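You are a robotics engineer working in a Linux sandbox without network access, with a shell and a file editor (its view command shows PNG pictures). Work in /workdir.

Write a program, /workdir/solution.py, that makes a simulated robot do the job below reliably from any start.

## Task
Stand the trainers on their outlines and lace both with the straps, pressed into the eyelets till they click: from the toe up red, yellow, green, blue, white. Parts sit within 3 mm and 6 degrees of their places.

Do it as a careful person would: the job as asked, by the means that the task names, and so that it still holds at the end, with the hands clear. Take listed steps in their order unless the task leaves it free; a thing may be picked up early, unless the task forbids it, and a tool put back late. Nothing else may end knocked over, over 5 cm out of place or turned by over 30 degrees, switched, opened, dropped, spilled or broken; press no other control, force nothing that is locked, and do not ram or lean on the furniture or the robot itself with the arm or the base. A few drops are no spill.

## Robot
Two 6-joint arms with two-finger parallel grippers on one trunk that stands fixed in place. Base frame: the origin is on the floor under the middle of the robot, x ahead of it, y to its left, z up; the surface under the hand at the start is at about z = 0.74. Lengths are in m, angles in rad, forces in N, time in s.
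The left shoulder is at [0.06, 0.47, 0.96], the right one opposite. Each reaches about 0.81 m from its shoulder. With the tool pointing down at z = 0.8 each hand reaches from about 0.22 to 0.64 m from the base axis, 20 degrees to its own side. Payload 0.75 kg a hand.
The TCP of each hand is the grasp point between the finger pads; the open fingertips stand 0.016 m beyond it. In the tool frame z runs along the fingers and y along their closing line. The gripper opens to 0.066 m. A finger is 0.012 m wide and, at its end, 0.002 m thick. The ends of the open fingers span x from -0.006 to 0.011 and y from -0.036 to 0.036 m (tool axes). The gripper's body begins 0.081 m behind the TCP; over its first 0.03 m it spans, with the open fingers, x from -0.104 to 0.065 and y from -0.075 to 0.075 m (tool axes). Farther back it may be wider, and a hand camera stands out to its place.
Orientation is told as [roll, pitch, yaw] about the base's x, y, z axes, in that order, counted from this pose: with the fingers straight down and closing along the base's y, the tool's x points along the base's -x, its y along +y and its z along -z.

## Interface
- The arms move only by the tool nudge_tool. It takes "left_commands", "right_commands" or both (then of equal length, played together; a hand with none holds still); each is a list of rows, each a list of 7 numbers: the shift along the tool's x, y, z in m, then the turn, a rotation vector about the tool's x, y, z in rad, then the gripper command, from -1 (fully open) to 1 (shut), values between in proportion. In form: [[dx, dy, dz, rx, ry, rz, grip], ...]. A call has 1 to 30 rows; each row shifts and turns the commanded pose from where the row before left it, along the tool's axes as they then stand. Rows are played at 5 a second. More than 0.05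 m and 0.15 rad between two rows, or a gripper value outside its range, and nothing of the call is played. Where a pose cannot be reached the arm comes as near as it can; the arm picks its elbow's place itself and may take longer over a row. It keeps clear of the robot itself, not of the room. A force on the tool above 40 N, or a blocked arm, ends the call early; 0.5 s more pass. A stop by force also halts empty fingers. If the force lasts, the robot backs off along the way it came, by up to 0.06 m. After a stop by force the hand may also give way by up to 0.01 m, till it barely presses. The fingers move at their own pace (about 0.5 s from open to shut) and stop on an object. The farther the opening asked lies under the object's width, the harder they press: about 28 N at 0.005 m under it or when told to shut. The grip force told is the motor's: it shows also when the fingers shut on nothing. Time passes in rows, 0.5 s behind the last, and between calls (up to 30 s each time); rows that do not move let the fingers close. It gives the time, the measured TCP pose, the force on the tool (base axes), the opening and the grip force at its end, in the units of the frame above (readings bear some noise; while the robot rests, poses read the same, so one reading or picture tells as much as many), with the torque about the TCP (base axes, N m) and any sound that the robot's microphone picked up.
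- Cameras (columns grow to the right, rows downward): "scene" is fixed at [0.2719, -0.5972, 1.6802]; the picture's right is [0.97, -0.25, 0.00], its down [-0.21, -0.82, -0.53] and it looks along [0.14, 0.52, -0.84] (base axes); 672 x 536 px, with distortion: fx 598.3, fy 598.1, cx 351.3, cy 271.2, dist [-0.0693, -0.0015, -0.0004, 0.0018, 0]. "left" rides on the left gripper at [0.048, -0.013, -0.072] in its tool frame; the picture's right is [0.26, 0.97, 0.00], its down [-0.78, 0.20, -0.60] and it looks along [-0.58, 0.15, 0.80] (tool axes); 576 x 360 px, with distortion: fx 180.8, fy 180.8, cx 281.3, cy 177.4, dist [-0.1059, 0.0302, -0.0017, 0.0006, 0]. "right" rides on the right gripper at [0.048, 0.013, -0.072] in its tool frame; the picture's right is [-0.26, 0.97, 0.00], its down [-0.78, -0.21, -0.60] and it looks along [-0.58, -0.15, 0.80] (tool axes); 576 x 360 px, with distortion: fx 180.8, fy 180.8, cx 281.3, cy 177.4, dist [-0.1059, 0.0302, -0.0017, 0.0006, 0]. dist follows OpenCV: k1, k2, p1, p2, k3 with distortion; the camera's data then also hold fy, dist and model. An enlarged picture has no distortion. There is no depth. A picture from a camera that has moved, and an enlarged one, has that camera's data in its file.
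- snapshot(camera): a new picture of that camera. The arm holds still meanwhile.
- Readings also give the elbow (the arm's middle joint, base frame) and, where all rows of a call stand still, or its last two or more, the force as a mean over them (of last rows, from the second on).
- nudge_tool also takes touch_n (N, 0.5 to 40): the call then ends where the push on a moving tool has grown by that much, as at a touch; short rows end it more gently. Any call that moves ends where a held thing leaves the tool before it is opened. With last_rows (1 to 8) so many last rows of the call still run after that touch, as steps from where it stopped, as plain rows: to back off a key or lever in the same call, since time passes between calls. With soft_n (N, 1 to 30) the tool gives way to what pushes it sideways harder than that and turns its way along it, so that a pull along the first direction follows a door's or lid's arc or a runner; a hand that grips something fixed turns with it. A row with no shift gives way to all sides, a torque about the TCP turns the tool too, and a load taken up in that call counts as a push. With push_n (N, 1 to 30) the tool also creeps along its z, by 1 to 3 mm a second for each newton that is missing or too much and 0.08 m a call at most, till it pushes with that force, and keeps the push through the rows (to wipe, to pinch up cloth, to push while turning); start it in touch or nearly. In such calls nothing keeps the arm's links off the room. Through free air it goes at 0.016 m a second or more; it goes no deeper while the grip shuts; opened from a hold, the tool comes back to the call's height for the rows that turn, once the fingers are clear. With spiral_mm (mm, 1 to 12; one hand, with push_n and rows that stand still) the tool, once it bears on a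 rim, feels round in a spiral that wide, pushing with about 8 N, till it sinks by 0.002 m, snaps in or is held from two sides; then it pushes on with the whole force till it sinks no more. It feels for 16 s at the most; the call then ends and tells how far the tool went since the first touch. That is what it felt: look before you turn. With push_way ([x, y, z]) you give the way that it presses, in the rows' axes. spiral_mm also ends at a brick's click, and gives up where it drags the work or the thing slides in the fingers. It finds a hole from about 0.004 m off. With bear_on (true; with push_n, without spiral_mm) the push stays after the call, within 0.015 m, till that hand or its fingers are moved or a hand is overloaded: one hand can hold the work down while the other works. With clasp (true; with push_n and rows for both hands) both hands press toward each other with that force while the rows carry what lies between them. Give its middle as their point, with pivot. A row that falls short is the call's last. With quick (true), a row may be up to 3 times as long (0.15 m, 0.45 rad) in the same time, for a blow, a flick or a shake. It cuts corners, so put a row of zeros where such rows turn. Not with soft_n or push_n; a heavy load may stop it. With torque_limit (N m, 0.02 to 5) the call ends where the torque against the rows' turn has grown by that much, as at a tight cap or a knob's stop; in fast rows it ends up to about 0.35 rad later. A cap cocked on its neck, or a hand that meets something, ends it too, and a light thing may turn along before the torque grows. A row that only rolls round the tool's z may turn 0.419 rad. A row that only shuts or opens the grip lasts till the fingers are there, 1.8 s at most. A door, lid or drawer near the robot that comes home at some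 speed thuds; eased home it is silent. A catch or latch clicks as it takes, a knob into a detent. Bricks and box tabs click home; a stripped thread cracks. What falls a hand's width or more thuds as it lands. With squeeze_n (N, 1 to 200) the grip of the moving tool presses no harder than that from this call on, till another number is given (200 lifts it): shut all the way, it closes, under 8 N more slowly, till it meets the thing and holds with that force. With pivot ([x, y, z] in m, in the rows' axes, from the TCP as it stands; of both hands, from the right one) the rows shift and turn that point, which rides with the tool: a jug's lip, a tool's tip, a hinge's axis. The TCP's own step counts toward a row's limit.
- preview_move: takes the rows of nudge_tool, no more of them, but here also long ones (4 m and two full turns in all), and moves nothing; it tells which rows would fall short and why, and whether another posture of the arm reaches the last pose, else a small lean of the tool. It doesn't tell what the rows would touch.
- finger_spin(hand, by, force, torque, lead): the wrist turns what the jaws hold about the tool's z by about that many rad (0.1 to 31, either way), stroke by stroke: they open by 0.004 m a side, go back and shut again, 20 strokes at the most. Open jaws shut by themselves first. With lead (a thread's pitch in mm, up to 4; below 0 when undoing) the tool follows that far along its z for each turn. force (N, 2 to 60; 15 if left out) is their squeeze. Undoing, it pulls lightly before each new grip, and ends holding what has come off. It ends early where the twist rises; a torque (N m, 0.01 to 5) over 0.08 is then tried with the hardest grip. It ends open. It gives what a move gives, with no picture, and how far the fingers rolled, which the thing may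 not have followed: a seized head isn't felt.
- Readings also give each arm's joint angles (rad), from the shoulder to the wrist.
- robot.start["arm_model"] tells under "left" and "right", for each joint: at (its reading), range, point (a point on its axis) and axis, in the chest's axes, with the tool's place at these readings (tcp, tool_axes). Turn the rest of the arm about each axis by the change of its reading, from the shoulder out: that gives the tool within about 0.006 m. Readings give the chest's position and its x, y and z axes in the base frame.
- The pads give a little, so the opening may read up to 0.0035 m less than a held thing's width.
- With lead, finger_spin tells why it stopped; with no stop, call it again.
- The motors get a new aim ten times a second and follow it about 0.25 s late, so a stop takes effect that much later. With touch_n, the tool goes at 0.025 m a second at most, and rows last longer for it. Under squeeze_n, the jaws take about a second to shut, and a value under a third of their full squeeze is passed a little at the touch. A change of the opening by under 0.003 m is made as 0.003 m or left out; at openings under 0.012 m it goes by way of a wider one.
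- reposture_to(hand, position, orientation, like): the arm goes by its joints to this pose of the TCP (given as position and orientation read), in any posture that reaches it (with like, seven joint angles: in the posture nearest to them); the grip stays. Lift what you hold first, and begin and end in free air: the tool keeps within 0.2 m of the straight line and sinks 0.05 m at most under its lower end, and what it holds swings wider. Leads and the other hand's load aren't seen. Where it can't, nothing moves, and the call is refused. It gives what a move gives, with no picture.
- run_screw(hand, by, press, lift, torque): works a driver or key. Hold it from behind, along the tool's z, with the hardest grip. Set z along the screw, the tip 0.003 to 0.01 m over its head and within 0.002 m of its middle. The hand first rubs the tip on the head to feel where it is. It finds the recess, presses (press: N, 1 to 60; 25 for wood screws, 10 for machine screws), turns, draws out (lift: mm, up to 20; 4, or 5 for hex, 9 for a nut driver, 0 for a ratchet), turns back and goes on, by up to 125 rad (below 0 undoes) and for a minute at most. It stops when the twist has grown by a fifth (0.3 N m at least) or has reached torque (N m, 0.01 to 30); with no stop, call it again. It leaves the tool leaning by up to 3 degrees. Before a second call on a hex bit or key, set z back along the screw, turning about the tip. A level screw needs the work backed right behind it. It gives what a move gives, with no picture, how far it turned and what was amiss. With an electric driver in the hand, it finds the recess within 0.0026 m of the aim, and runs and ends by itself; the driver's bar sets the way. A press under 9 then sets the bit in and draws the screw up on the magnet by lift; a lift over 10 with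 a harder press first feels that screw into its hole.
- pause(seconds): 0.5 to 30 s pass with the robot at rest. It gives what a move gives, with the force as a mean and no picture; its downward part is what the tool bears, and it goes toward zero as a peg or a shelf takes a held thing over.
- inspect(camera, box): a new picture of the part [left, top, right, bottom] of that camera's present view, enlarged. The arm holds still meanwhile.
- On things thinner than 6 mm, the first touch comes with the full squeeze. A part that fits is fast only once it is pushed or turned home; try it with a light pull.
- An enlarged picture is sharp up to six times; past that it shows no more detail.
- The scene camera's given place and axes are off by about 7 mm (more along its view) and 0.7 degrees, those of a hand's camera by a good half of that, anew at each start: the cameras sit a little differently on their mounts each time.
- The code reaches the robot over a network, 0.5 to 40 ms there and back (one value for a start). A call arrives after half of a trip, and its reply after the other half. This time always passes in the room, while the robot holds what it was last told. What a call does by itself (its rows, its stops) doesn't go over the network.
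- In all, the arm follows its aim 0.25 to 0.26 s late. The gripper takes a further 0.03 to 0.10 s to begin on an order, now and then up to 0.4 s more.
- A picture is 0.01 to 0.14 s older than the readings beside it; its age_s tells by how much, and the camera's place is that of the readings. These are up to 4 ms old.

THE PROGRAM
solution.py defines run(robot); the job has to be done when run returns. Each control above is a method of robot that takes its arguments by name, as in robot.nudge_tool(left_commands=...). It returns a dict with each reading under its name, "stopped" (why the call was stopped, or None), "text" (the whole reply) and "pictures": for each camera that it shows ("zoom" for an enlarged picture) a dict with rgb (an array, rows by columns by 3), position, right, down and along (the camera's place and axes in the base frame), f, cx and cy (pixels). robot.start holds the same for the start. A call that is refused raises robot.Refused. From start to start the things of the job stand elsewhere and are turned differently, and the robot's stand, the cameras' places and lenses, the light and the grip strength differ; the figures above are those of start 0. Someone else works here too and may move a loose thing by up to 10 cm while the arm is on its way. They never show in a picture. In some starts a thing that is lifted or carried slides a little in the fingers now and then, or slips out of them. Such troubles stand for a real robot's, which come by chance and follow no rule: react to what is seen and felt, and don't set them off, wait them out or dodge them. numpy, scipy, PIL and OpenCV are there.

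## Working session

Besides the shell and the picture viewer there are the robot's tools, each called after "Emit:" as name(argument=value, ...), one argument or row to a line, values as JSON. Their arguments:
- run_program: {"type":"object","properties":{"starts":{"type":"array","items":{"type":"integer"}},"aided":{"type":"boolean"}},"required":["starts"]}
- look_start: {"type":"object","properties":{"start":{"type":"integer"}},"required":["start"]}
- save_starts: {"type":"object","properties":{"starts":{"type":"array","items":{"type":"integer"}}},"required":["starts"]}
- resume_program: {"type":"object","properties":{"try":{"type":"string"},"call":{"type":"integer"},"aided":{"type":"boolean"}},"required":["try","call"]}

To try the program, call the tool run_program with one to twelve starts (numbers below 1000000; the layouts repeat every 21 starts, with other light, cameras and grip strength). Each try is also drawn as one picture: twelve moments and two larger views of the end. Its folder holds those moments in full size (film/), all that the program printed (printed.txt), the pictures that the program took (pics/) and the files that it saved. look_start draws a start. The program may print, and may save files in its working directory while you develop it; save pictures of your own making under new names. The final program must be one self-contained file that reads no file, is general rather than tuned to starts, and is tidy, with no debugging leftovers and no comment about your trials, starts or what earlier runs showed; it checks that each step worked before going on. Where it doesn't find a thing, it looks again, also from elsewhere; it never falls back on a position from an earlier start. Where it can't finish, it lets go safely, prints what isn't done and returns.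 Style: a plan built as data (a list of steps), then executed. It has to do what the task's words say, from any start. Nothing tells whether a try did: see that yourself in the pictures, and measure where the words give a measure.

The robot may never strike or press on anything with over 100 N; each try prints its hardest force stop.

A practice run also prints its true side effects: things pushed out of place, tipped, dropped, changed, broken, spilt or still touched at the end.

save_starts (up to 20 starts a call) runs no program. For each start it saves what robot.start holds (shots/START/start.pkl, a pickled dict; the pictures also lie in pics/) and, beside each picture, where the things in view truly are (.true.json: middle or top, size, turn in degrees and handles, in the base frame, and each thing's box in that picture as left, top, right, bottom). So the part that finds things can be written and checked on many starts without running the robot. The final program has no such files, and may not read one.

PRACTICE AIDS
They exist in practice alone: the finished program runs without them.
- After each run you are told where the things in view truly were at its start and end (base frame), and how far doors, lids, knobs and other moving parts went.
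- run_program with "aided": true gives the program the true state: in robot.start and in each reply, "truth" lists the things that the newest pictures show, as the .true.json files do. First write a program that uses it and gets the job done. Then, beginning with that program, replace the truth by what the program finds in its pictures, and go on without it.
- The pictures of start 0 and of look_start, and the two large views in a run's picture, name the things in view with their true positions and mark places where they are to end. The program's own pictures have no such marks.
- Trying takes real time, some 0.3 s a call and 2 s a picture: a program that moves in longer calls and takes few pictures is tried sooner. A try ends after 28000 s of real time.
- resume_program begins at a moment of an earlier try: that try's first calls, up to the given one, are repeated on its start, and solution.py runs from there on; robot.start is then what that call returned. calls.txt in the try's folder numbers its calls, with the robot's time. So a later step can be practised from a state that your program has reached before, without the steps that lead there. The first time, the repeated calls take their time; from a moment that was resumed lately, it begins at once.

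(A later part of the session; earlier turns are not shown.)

Emit:
run_program(
  starts=[0],
  aided=true,
)

```text
start 0: the program crashed; ended at 47 s after 40 calls; force stops 0; side effects: tr blue left is still touched; picture: runs/010_start0/film.png
truly, at the start (base frame, m): washed left trainer middle [0.566, -0.241, 0.801], turned 89.0 degrees; washed right trainer middle [0.59, 0.174, 0.801], turned 87.0 degrees; red lace strap middle [0.525, -0.363, 0.757], turned -90.0 degrees; yellow lace strap middle [0.605, -0.363, 0.757], turned -90.0 degrees; green lace strap middle [0.697, -0.355, 0.744], turned -44.0 degrees; blue lace strap middle [0.339, -0.15, 0.744], turned -175.0 degrees; white lace strap middle [0.356, -0.347, 0.744], turned 43.0 degrees; red lace strap middle [0.286, 0.176, 0.744], turned -124.0 degrees; green lace strap middle [0.307, 0.299, 0.744], turned -9.0 degrees; blue lace strap middle [0.485, 0.303, 0.757], turned -90.0 degrees; white lace strap middle [0.386, 0.144, 0.744], turned -74.0 degrees; tongue of the washed left trainer middle [0.568, -0.243, 0.828], turned to -0.0 degrees (shut 0.0, open 50.0); tongue of the washed right trainer middle [0.592, 0.175, 0.828], turned to -0.0 degrees (shut 0.0, open 50.0); pleated air filter middle [0.435, -0.53, 0.75], turned -90.0 degrees; cartridge cap middle [0.6, -0.457, 0.753], turned -90.0 degrees; filter grille middle [0.518, -0.53, 0.747], turned -90.0 degrees
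truly, at the end (base frame, m): washed left trainer middle [0.566, -0.241, 0.801], turned 89.0 degrees; washed right trainer middle [0.59, 0.174, 0.801], turned 87.0 degrees; red lace strap middle [0.525, -0.363, 0.757], turned -90.0 degrees; yellow lace strap middle [0.605, -0.363, 0.757], turned -90.0 degrees; green lace strap middle [0.697, -0.355, 0.744], turned -44.0 degrees; blue lace strap middle [0.344, -0.231, 0.872], turned -88.0 degrees; white lace strap middle [0.356, -0.347, 0.744], turned 43.0 degrees; red lace strap middle [0.286, 0.176, 0.744], turned -124.0 degrees; green lace strap middle [0.307, 0.299, 0.744], turned -9.0 degrees; blue lace strap middle [0.485, 0.303, 0.757], turned -90.0 degrees; white lace strap middle [0.386, 0.144, 0.744], turned -74.0 degrees; tongue of the washed left trainer middle [0.568, -0.243, 0.828], turned to -0.0 degrees (shut 0.0, open 50.0); pleated air filter middle [0.435, -0.53, 0.75], turned -90.0 degrees; blue foam bottle middle [0.53, 0.415, 0.793], turned -90.0 degrees; pump head middle [0.4, 0.598, 0.751], turned -90.0 degrees; green foam bottle middle [0.53, 0.505, 0.793], turned -90.0 degrees
truly, parts that move: tongue of the washed left trainer turns from 0 (shut) to 50 (open) degrees: -0 at the start, -0 to -0 on the way, -0 at the end; tongue of the washed right trainer turns from 0 (shut) to 50 (open) degrees: -0 at the start, -0 to -0 on the way, -0 at the end
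  0.7378]
eye 0.9920634920634921 250 [0.5935 0.1718 0.7426]
eye 1.0 280 [ 0.5626 -0.2507  0.7361]
eye 0.32142857142857145 90 [0.6023 0.1814 0.744 ]
eye 1.0 277 [ 0.56   -0.2405  0.7376]
[ 0.   -2.21  3.78 -0.32 -0.38  1.89] [0.5799 0.1725 0.7404] -7.8634575777904665
[-0.    0.02 -0.25 -0.25 -1.49 -1.18] [ 0.5721 -0.2424  0.7402] -0.2279677970761426
top sup 1.00 189 [ 0.3474 -0.1537  0.7436] in tip [13.9 -0.1 61.9] [-89.9   4.2  -4.1]
above t 19.2 w 0.026 0.1 F [-1.6 -3.7  4.4] [ 0.1 -1.1  1.3] [ 0.2  0.1 -0.2]  
down t 20.6 w 0.026 0.0 F [-1.3 -3.3  5.3] [-0.4 -1.2 -0.2] [ 0.1 -0.1 -0.2]  
settled t 21.5 w 0.026 0.0 F [-10.2 -13.2   3.3] [-0.3  0.3 -0.1] [ 0.1 -0.4 -0.5]  
shut t 22.5 w 0.0099 27.9 F [-10.3 -12.3   4.4] [-0.9  0.2 -0.2] [ 0.2 -0.4 -0.5]  
lift t 23.6 w 0.0099 28.1 F [-0.8 -0.4 -9.5] [ 0.3448 -0.144   0.7779]  
held sup 0.94 144 [ 0.3459 -0.1538  0.7804] in tip [-0.  -9.9 -2.4] [-89.2  -0.6  -0.4]
put t 28.4 w 0.0099 27.9 F [4.  2.1 6.5] [-0.7  3.5  0.4] [-0.1 -0.1  0.1]  
pre sup 0.99 271 [ 0.3562 -0.2306  0.7458] in tip [ 5.   4.  33.6] [-100.7  101.6  -43.8]
pre2 sup 0.98 238 [ 0.3566 -0.2302  0.7452] in tip [-3.5 -0.1 18.8] [-100.8  100.8  -41.8]
down t 37.2 w 0.0248 0.1 F [-5.8 -7.3  9.4] [-0.4 -0.4 -0.2] [0.5 0.1 0.1]  
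settled t 39.2 w 0.0248 0.0 F [-2.6 -4.6  5.9] [-0.2 -0.1 -0.2] [0.6 0.  0.3]  
at sup 0.93 126 [ 0.3569 -0.2308  0.7455] in tip [-8.8 -0.3  8.8] [-101.   101.2  -42.2]
shut t 40.3 w 0.015 28.1 F [-2.1 -1.5  4.2] [-0.1 -0.  -0.2] [0.6 0.1 0.1]  
shut sup 0.88 110 [ 0.3574 -0.2304  0.7458] in tip [-9.4 -0.1  8.8] [-101.5  101.2  -42. ]
lift t 41.6 w 0.015 28.3 F [  3.9   9.6 -10.8] [ 0.3463 -0.2293  0.7987]  
held sup 0.87 110 [ 0.3587 -0.2291  0.799 ] in tip [-8.7 -0.2  7.9] [-102.4  102.5  -42.7]
held2 sup 0.77 96 [ 0.3585 -0.23    0.7992] in tip [-8.7 -0.4  7.8] [-102.6  103.   -43.5]
reach False
Traceback (most recent call last):
  File "/workdir/dev/e1.py", line 53, in run
    tg=shift(Z*0.025)@home(shoe)@inverse(inhand); print('reach',a.reaches(tg)); a.move(tg)
                                                                                ~~~~~~^^^^
  File "/workdir/tmp/built.py", line 585, in move
    raise Failed(f"the {self.name} arm cannot reach there")
S.Failed: the right arm cannot reach there
```

```bash
cd /workdir; cd $(ls -d runs/* | tail -1); pwd; head -c -1900 printed.txt; ls *.jpg | tr '\n' ' '
```

```text
/workdir/runs/010_start0
fingers True [-0.7  1.9  2. ] [-0.1  0.   0.2]
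fingers True [-4.1 -3.3 -3.2] [ 0.1 -0.1 -0. ]
eye 1.0 280 [0.5939 0.1775 0.7385]
eye 1.0 280 [ 0.5586 -0.247   0.7378]
eye 0.9920634920634921 250 [0.5935 0.1718 0.7426]
eye 1.0 280 [ 0.5626 -0.2507  0.7361]
eye 0.32142857142857145 90 [0.6023 0.1814 0.744 ]
eye 1.0 277 [ 0.56   -0.2405  0.7376]
[ 0.   -2.21  3.78 -0.32 -0.38  1.89] [0.5799 0.1725 0.7404] -7.8634575777904665
[-0.    0.02 -0.25 -0.25 -1.49 -1.18] [ 0.5721 -0.2424  0.7402] -0.2279677970761426
top sup 1.00 189 [ 0.3474 -0.1537  0.7436] in tip [13.9 -0.1 61.9] [-89.9   4.2  -4.1]
above t 19.2 w 0.026 0.1 F [-1.6 -3.7  4.4] [ 0.1 -1.1  1.3] [ 0.2  0.1 -0.2]  
down t 20.6 w 0.026 0.0 F [-1.3 -3.3  5.3] [-0.4 -1.2 -0.2] [ 0.1 -0.1 -0.2]  
seto001_eye.jpg o002_eye.jpg o003_eye.jpg o004_eye.jpg o005_eye.jpg o006_eye.jpg o007_top.jpg o008_held.jpg o009_pre.jpg o010_pre2.jpg o011_at.jpg o012_shut.jpg o013_held.jpg o014_held2.jpg 
```

```bash
cd /workdir && ls && wc -l src/*.py dev/*.py
```

```text
dev
pics
runs
shots
solution.py
src
start0
tmp
  100 src/10_geometry.py
  131 src/20_shapes.py
  194 src/30_vision.py
  238 src/40_arm.py
   39 src/50_calibration.py
   68 dev/ba_eye.py
   31 dev/calib.py
   65 dev/e1.py
   25 dev/hooks.py
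  123 dev/lib.py
   95 dev/strap.py
 1109 total
```

```bash
cd /workdir && cat src/10_geometry.py src/20_shapes.py
```

```text
"""Stand two trainers on their outlines and lace them with press-in straps.

Every part is found by fitting its outline to enlarged pictures, so that it is
known relative to the fingers that are about to touch it.  Lengths are in
metres unless a name or a factor MM says otherwise.
"""
import cv2
import numpy as np
from scipy.optimize import least_squares
from scipy.spatial.transform import Rotation

MM = 0.001
DEG = np.pi / 180
X, Y, Z = np.eye(3)
TABLE = 0.74


class Failed(Exception):
    """A step did not work."""


# ---------------------------------------------------------------- geometry

def unit(v):
    v = np.asarray(v, float)
    return v / np.linalg.norm(v, axis=-1, keepdims=True)


def rot(vector):
    return cv2.Rodrigues(np.asarray(vector, float))[0]


def rotvec(matrix):
    return Rotation.from_matrix(matrix[:3, :3]).as_rotvec()


def pose(rotation=None, place=None):
    out = np.eye(4)
    if rotation is not None:
        out[:3, :3] = rotation
    if place is not None:
        out[:3, 3] = place
    return out


def shift(vector):
    return pose(None, vector)


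def step(six):
    """The pose for a shift and a rotation vector."""
    return pose(rot(six[3:]), six[:3])


def between(a, b):
    """Shift and rotation vector that lead from pose a to pose b, in a's axes."""
    d = inverse(a) @ b
    return np.r_[d[:3, 3], rotvec(d)]


def inverse(m):
    return pose(m[:3, :3].T, -m[:3, :3].T @ m[:3, 3])


def carry(m, points):
    return np.asarray(points) @ m[:3, :3].T + m[:3, 3]


def frame(z, y, place):
    """The pose with this z axis whose y axis is as near to y as it can be."""
    z = unit(z)
    y = unit(y - z * np.dot(y, z))
    return pose(np.c_[np.cross(y, z), y, z], place)


def flat(x, y, z, yaw):
    return pose(rot(Z * yaw), [x, y, z])


def yaw_of(m):
    return np.arctan2(m[1, 0], m[0, 0])


def heading(azimuth):
    return np.array([np.cos(azimuth), np.sin(azimuth), 0.0])


def downward(tilt, azimuth):
    """The direction that points down and leans by tilt toward azimuth."""
    return np.sin(tilt) * heading(azimuth) - np.cos(tilt) * Z


def gap(a, b):
    return np.linalg.norm(a[:3, 3] - b[:3, 3])


def angle(a, b):
    return np.linalg.norm(rotvec(a[:3, :3].T @ b[:3, :3]))


# ------------------------------------------------------------------ shapes
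# Strap axes: x along it, z up (the pins point down), origin midway between
# the undersides of its two heads.  Trainer axes: x from toe to heel, origin
# under its middle.  Tip axes: the tool's, origin midway between the fingertips.

COLOURS = ("red", "yellow", "green", "blue", "white")
PIN_SPAN = dict(zip(COLOURS, np.array([48.55, 53.1, 54.8, 56.5, 59.5]) * MM))
PIN_LENGTH = 8.5 * MM
BLOCK_HALF = np.array([7.94, 4.47, 5.39]) * MM
BLOCK = np.array([0, 0, 9.56]) * MM
EYELETS = np.array([
    [[-33.30, -24.46, 80.59], [-33.29, 24.09, 80.59]],
    [[-17.40, -27.20, 89.41], [-17.40, 25.91, 89.41]],
    [[-1.55, -28.22, 98.26], [-1.55, 26.57, 98.26]],
    [[14.32, -29.06, 107.10], [14.32, 27.43, 107.10]],
    [[30.38, -30.57, 114.70], [30.38, 28.95, 114.70]]]) * MM
EYELET_SLOPES = np.array([30, 30, 30, 30, 20]) * DEG
TIP = shift([0.0025, 0, 0.016])
FULL_OPENING = 0.066


def circle(count):
    t = np.linspace(0, 2 * np.pi, count, endpoint=False)
    return np.c_[np.cos(t), np.sin(t), np.zeros(count)]


class Solid:
    """A union of convex lumps, seen by its silhouette."""

    def __init__(self, lumps, shown=None):
        self.lumps = lumps
        self.points = np.vstack(lumps)
        self.shown = shown

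    def hulls(self, picture, where):
        for lump in self.lumps:
            uv = picture.project(carry(where, lump))
            order = cv2.convexHull(uv.astype(np.float32), returnPoints=False)[:, 0]
            yield lump[order], uv[order]

    def outline(self, picture, where, spacing=4.0):
        """Points on the silhouette and its outward normals in the picture."""
        points, normals, owners, sides = [], [], [], []
        for k, (corners, uv) in enumerate(self.hulls(picture, where)):
            edge = np.roll(uv, -1, 0) - uv
            length = np.linalg.norm(edge, axis=1) + 1e-9
            out = np.c_[edge[:, 1], -edge[:, 0]] / length[:, None]
            out *= np.sign((out * (uv - uv.mean(0))).sum())
            sides.append((out, (out * uv).sum(1)))
            run = np.r_[0, np.cumsum(length)]
            at = np.arange(spacing / 2, run[-1], spacing)
            i = np.searchsorted(run, at) - 1
            part = ((at - run[i]) / length[i])[:, None]
            points.append(corners[i] * (1 - part) + np.roll(corners, -1, 0)[i] * part)
            normals.append(out[i])
            owners.append(np.full(len(i), k))
        points, normals, owners = map(np.concatenate, (points, normals, owners))
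        probes = picture.project(carry(where, points)) + 1.5 * normals
        keep = self.shown(points) if self.shown else np.ones(len(points), bool)
        for k, (out, offset) in enumerate(sides):
            keep &= (owners == k) | ((probes @ out.T - offset).max(1) > 0)
        return points[keep], normals[keep]

    def mask(self, picture, where):
        out = np.zeros(picture.rgb.shape[:2], np.uint8)
        for _, uv in self.hulls(picture, where):
            corners = np.round(np.clip(uv, -8000, 8000) * 8).astype(np.int32)
            cv2.fillConvexPoly(out, corners, 1, shift=3)
        return out


def strap_solid(colour):
    half, ring = PIN_SPAN[colour] / 2, circle(16)
    t = np.linspace(0, np.pi / 2, 4)
    ball = np.array([[np.cos(a) * np.cos(b), np.cos(a) * np.sin(b), np.sin(a)]
                     for a in t for b in t])
    corner = BLOCK_HALF + (ball - 1) * 2.4 * MM
    lumps = [BLOCK + np.vstack([corner * [i, j, k]
                                for i in (-1, 1) for j in (-1, 1) for k in (-1, 1)])]
    for end in (-1, 1):
        for profile in ([(3.9, 0), (3.9, 3.04), (3.06, 3.88)],
                        [(1.44, 0), (1.44, -6.9), (0.6, -8.5)]):
            lumps.append(np.vstack([(ring * r + Z * z) * MM + X * end * half
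                                    for r, z in profile]))
        cuts = [X * end * x + MM * (ring[:, [2, 0, 1]] * [0, 3.23, 1.7]
                                    + Z * (7.11 - 5.05 * (x / half) ** 1.94))
                for x in np.linspace(7 * MM, half - 2 * MM, 4)]
        lumps += [np.vstack(cuts[i:i + 2]) for i in range(3)]
    return Solid(lumps)


STRAPS = {colour: strap_solid(colour) for colour in COLOURS}


def finger_solid(opening, length=0.022):
    lumps = [np.array([[x, side * (opening / 2 + y), -back]
                       for back in (0, length)
                       for x, skew in ((4.95 * MM + 0.199 * back, 0.028),
                                       (-4.95 * MM - 0.339 * back, -0.028))
                       for y in (0.089 * back - 0.09 * MM, 1.48 * MM + (0.408 + skew) * back)])
             for side in (-1, 1)]
    return Solid(lumps, lambda points: points[:, 2] > 0.002 - length)


class Eyelets:
    """The metal rings of one trainer, seen by their inner and outer edges."""

    RADIUS, WIRE = 3.45 * MM, 0.7 * MM

    def __init__(self, mirrored):
        self.pairs = EYELETS * [1, -1 if mirrored else 1, 1]
        self.points = self.pairs.reshape(-1, 3)
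        self.rows = list(range(len(self.pairs)))

    def outline(self, picture, where):
        eye = carry(inverse(where), picture.pose[:3, 3])
        points, outward = [], []
        for row in self.rows:
            for centre in self.pairs[row]:
                lean = rot(-Y * EYELET_SLOPES[row]) @ rot(-X * np.sign(centre[1]) * 7.5 * DEG)
                radial = circle(14) @ lean.T
                wire = centre + self.RADIUS * radial
                across = unit(np.cross(np.cross(lean[:, 2], radial), wire - eye))
                for sign in (1, -1):
                    points.append(wire + sign * self.WIRE * across)
                    outward.append(sign * across)
        points, outward = np.vstack(points), np.vstack(outward)
        uv = picture.project(carry(where, points))
        return points, unit(picture.project(carry(where, points + outward * 1e-4)) - uv)
```

```bash
cd /workdir && cat src/30_vision.py
```

```text
# ------------------------------------------------------------------ vision

def blur(image, sigma):
    return cv2.GaussianBlur(image, (0, 0), sigma)


def camera_pose(data):
    u, _, v = np.linalg.svd(np.c_[data["right"], data["down"], data["along"]])
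    return pose(u @ v, data["position"])


class Picture:
    """An enlarged picture, which has no distortion, and where it was taken from."""

    def __init__(self, data, where, joints=None):
        self.rgb = data["rgb"]
        self.f = data["f"]
        self.centre = np.array([data["cx"], data["cy"]])
        self.size = np.array(self.rgb.shape[1::-1])
        self.pose = where
        self.joints = joints
        self.hidden = np.zeros(self.rgb.shape[:2], np.uint8)
        self.layers = {}

    def local(self, points):
        return (np.asarray(points) - self.pose[:3, 3]) @ self.pose[:3, :3]

    def project(self, points):
        p = self.local(points)
        return p[..., :2] / np.maximum(p[..., 2:], 1e-3) * self.f + self.centre

    def on_level(self, uv, height):
        """Where the rays through these pixels meet the level at this height."""
        xy = (np.asarray(uv, float) - self.centre) / self.f
        rays = np.c_[xy, np.ones(len(xy))] @ self.pose[:3, :3].T
        return self.pose[:3, 3] + rays * ((height - self.pose[2, 3]) / rays[:, 2])[:, None]

    def pixels_per_metre(self, point):
        return self.f / self.local(point)[2]

    def shows(self, uv):
        inside = (uv > 2).all(-1) & (uv < self.size - 3).all(-1)
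        i = np.clip(uv, 0, self.size - 1).astype(int)
        return inside & (self.hidden[i[..., 1], i[..., 0]] == 0)

    def hide(self, solid, where, margin=3):
        grown = cv2.dilate(solid.mask(self, where), np.ones((2 * margin + 1,) * 2, np.uint8))
        self.hidden = self.hidden | grown

    def layer(self, name):
        """A grey picture that is high where the pixels look like the named stuff."""
        if name not in self.layers:
            r, g, b = cv2.split(blur(self.rgb.astype(np.float32), 0.7))
            total = (r + g + b + 60) / 2
            self.layers[name] = {
                "red": lambda: (r - 1.5 * g + 0.5 * b) / total,
                "yellow": lambda: ((r + g) / 2 - b) / total,
                "green": lambda: (g - (r + b) / 2) / total,
                "blue": lambda: (b - r) / total,
                "white": lambda: np.minimum(np.minimum(r, g), b) / 255,
                "finger": lambda: -np.minimum(np.maximum(np.maximum(r, g), b), 130) / 255,
                "paint": lambda: (b - r) / total,
            }[name]()
        return self.layers[name]


def sample(layer, uv):
    uv = uv.astype(np.float32)
    return cv2.remap(layer, uv[..., 0], uv[..., 1], cv2.INTER_LINEAR,
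                     borderMode=cv2.BORDER_REPLICATE)


def nearest_edges(layer, uv, normals, reach):
    """How far along each normal the layer falls off most steeply, and how steeply."""
    s = np.arange(-np.ceil(reach) - 1, np.ceil(reach) + 2)
    values = sample(layer, uv[:, None] + s[None, :, None] * normals[:, None])
    fall, s = values[:, :-2] - values[:, 2:], s[1:-1]
    k = np.clip((fall * np.exp(-(s / reach) ** 2)).argmax(1), 1, len(s) - 2)
    before, peak, after = (fall[np.arange(len(k)), k + d] for d in (-1, 0, 1))
    fine = (after - before) / (2 * np.maximum(2 * peak - before - after, 1e-6))
    return s[k] + np.clip(fine, -1, 1), peak


class Fit:
    """A shape's pose, refined from a guess by the edges in one picture.

    spread: how far the guess may be off, as shifts and turns in the shape's axes.
    reach: how far from the guess an edge is looked for at first.
    """

    def __init__(self, picture, shape, stuff, guess, spread, reach, contrast=0.02):
        self.picture, self.pose = picture, guess
        self.support, self.count, self.information = 0.0, 0, np.zeros((6, 6))
        stiffness = 1 / np.asarray(spread, float) ** 2
        layer = picture.layer(stuff)
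        first = reach * picture.pixels_per_metre(carry(guess, shape.points.mean(0)))
        reaches = [r for r in first * 0.62 ** np.arange(8) if r > 3.5] + [3.5, 3, 3]
        for r in reaches:
            points, normals = shape.outline(picture, self.pose)
            uv = picture.project(carry(self.pose, points))
            seen = picture.shows(uv)
            if seen.sum() < 12:
                return
            points, normals, uv = points[seen], normals[seen], uv[seen]
            along, steep = nearest_edges(blur(layer, r / 10) if r > 8 else layer, uv, normals, r)
            targets = uv + normals * along[:, None]
            clear = np.clip(steep / max(np.percentile(steep, 60), 1e-4), 0, 1) ** 2
            scale = max(r / 4, 0.7)
            for _ in range(3):
                world = carry(self.pose, points)
                miss = ((picture.project(world) - targets) * normals).sum(1)
                p = picture.local(world)
                pull = np.c_[normals, -(normals * p[:, :2]).sum(1) / p[:, 2]] * picture.f / p[:, 2:]
                pull = pull @ picture.pose[:3, :3].T @ self.pose[:3, :3]
                slope = np.c_[pull, np.cross(points, pull)]
                weight = clear / (scale ** 2 + miss ** 2) / 4
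                self.information = slope.T @ (slope * weight[:, None])
                self.pose = self.pose @ step(-np.linalg.solve(
                    self.information + np.diag(stiffness),
                    slope.T @ (weight * miss) + stiffness * between(guess, self.pose)))
        agree = (abs(miss) < 1.3) & (steep > contrast)
        self.support, self.count = agree.mean(), int(agree.sum())


def spread(shifts, turns):
    """Six uncertainties from millimetres and degrees, each one number or three."""
    return np.r_[np.broadcast_to(shifts, 3) * MM, np.broadcast_to(turns, 3) * DEG]


def slide(picture, solid, stuff, where, reach, part=None):
    """The shift in pixels, up to reach, that best lays a silhouette on the picture."""
    scale = picture.pixels_per_metre(carry(where, solid.points.mean(0)))
    fine, wide = max(0.4 * MM * scale, 1), 1.8 * MM * scale
    mask = solid.mask(picture, where).astype(np.float32)
    pattern = blur(mask, fine) - blur(mask, wide)
    if part is not None:
        pattern *= part
    layer = picture.layer(stuff)
    pad = int(reach * scale)
    detail = cv2.copyMakeBorder(blur(layer, fine) - blur(layer, wide), *[pad] * 4,
                                cv2.BORDER_CONSTANT, value=0)
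    _, score, _, at = cv2.minMaxLoc(cv2.matchTemplate(detail, pattern, cv2.TM_CCORR))
    return np.array(at, float) - pad, score / max((pattern ** 2).sum(), 1e-6)


def bright_rings(picture, diameter):
    """Middles of the bright rings of about this many pixels that lie on black."""
    layer = picture.layer("white")
    size = int(diameter) | 1
    ridges = cv2.morphologyEx(layer, cv2.MORPH_TOPHAT, np.ones((size, size), np.uint8))
    bright = ((ridges > 0.13) & (layer - ridges < 0.27)).astype(np.uint8)
    _, labels, stats, _ = cv2.connectedComponentsWithStats(bright)
    found = []
    for x, y, w, h, _ in stats[1:]:
        if 0.55 * diameter < max(w, h) < 1.9 * diameter and min(w, h) > 0.25 * diameter:
            middle = np.array([x + (w - 1) / 2, y + (h - 1) / 2])
            if layer[int(middle[1] + 0.5), int(middle[0] + 0.5)] < 0.75 * layer[y:y + h, x:x + w].max():
                found.append(middle)
    return np.array(found).reshape(-1, 2)


def find_eyelets(picture, eyelets, floor, near):
    """The pose of a trainer that stands on this level, from the rings in the picture."""
    model = eyelets.points
    uv = bright_rings(picture, 8.3 * MM * picture.pixels_per_metre(near))
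    if len(uv) < 6:
        return None
    places = np.array([picture.on_level(uv, floor + point[2])[:, :2] for point in model])
    best, best_score = None, 5.5
    for a, b in ((0, 6), (1, 7), (2, 8), (3, 9), (0, 1), (4, 5), (8, 9)):
        span = (model[b] - model[a])[:2]
        seen = places[b][None] - places[a][:, None]
        fitting = abs(np.linalg.norm(seen, axis=2) / np.linalg.norm(span) - 1) < 0.15
        for i, j in zip(*np.nonzero(fitting)):
            yaw = np.arctan2(*seen[i, j][::-1]) - np.arctan2(*span[::-1])
            middle = (places[a, i] + places[b, j]) / 2 - (rot(Z * yaw) @ (model[a] + model[b]))[:2] / 2
            guess = flat(*middle, floor, yaw)
            misses = np.linalg.norm(places - carry(guess, model)[:, None, :2], axis=2)
            score = np.exp(-(misses.min(1) / (6 * MM)) ** 2).sum()
            if score > best_score:
                best, best_score = (guess, misses), score
    if best is None:
        return None
    guess, misses = best
    paired = misses.min(1) < 8 * MM
    targets = uv[misses.argmin(1)[paired]]

    def residuals(six):
        seen = picture.project(carry(guess @ step(six), model[paired]))
        return np.r_[(seen - targets).ravel(), six / spread(20, 5)]

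    return guess @ step(least_squares(residuals, np.zeros(6), x_scale=0.01, loss="soft_l1").x)
```

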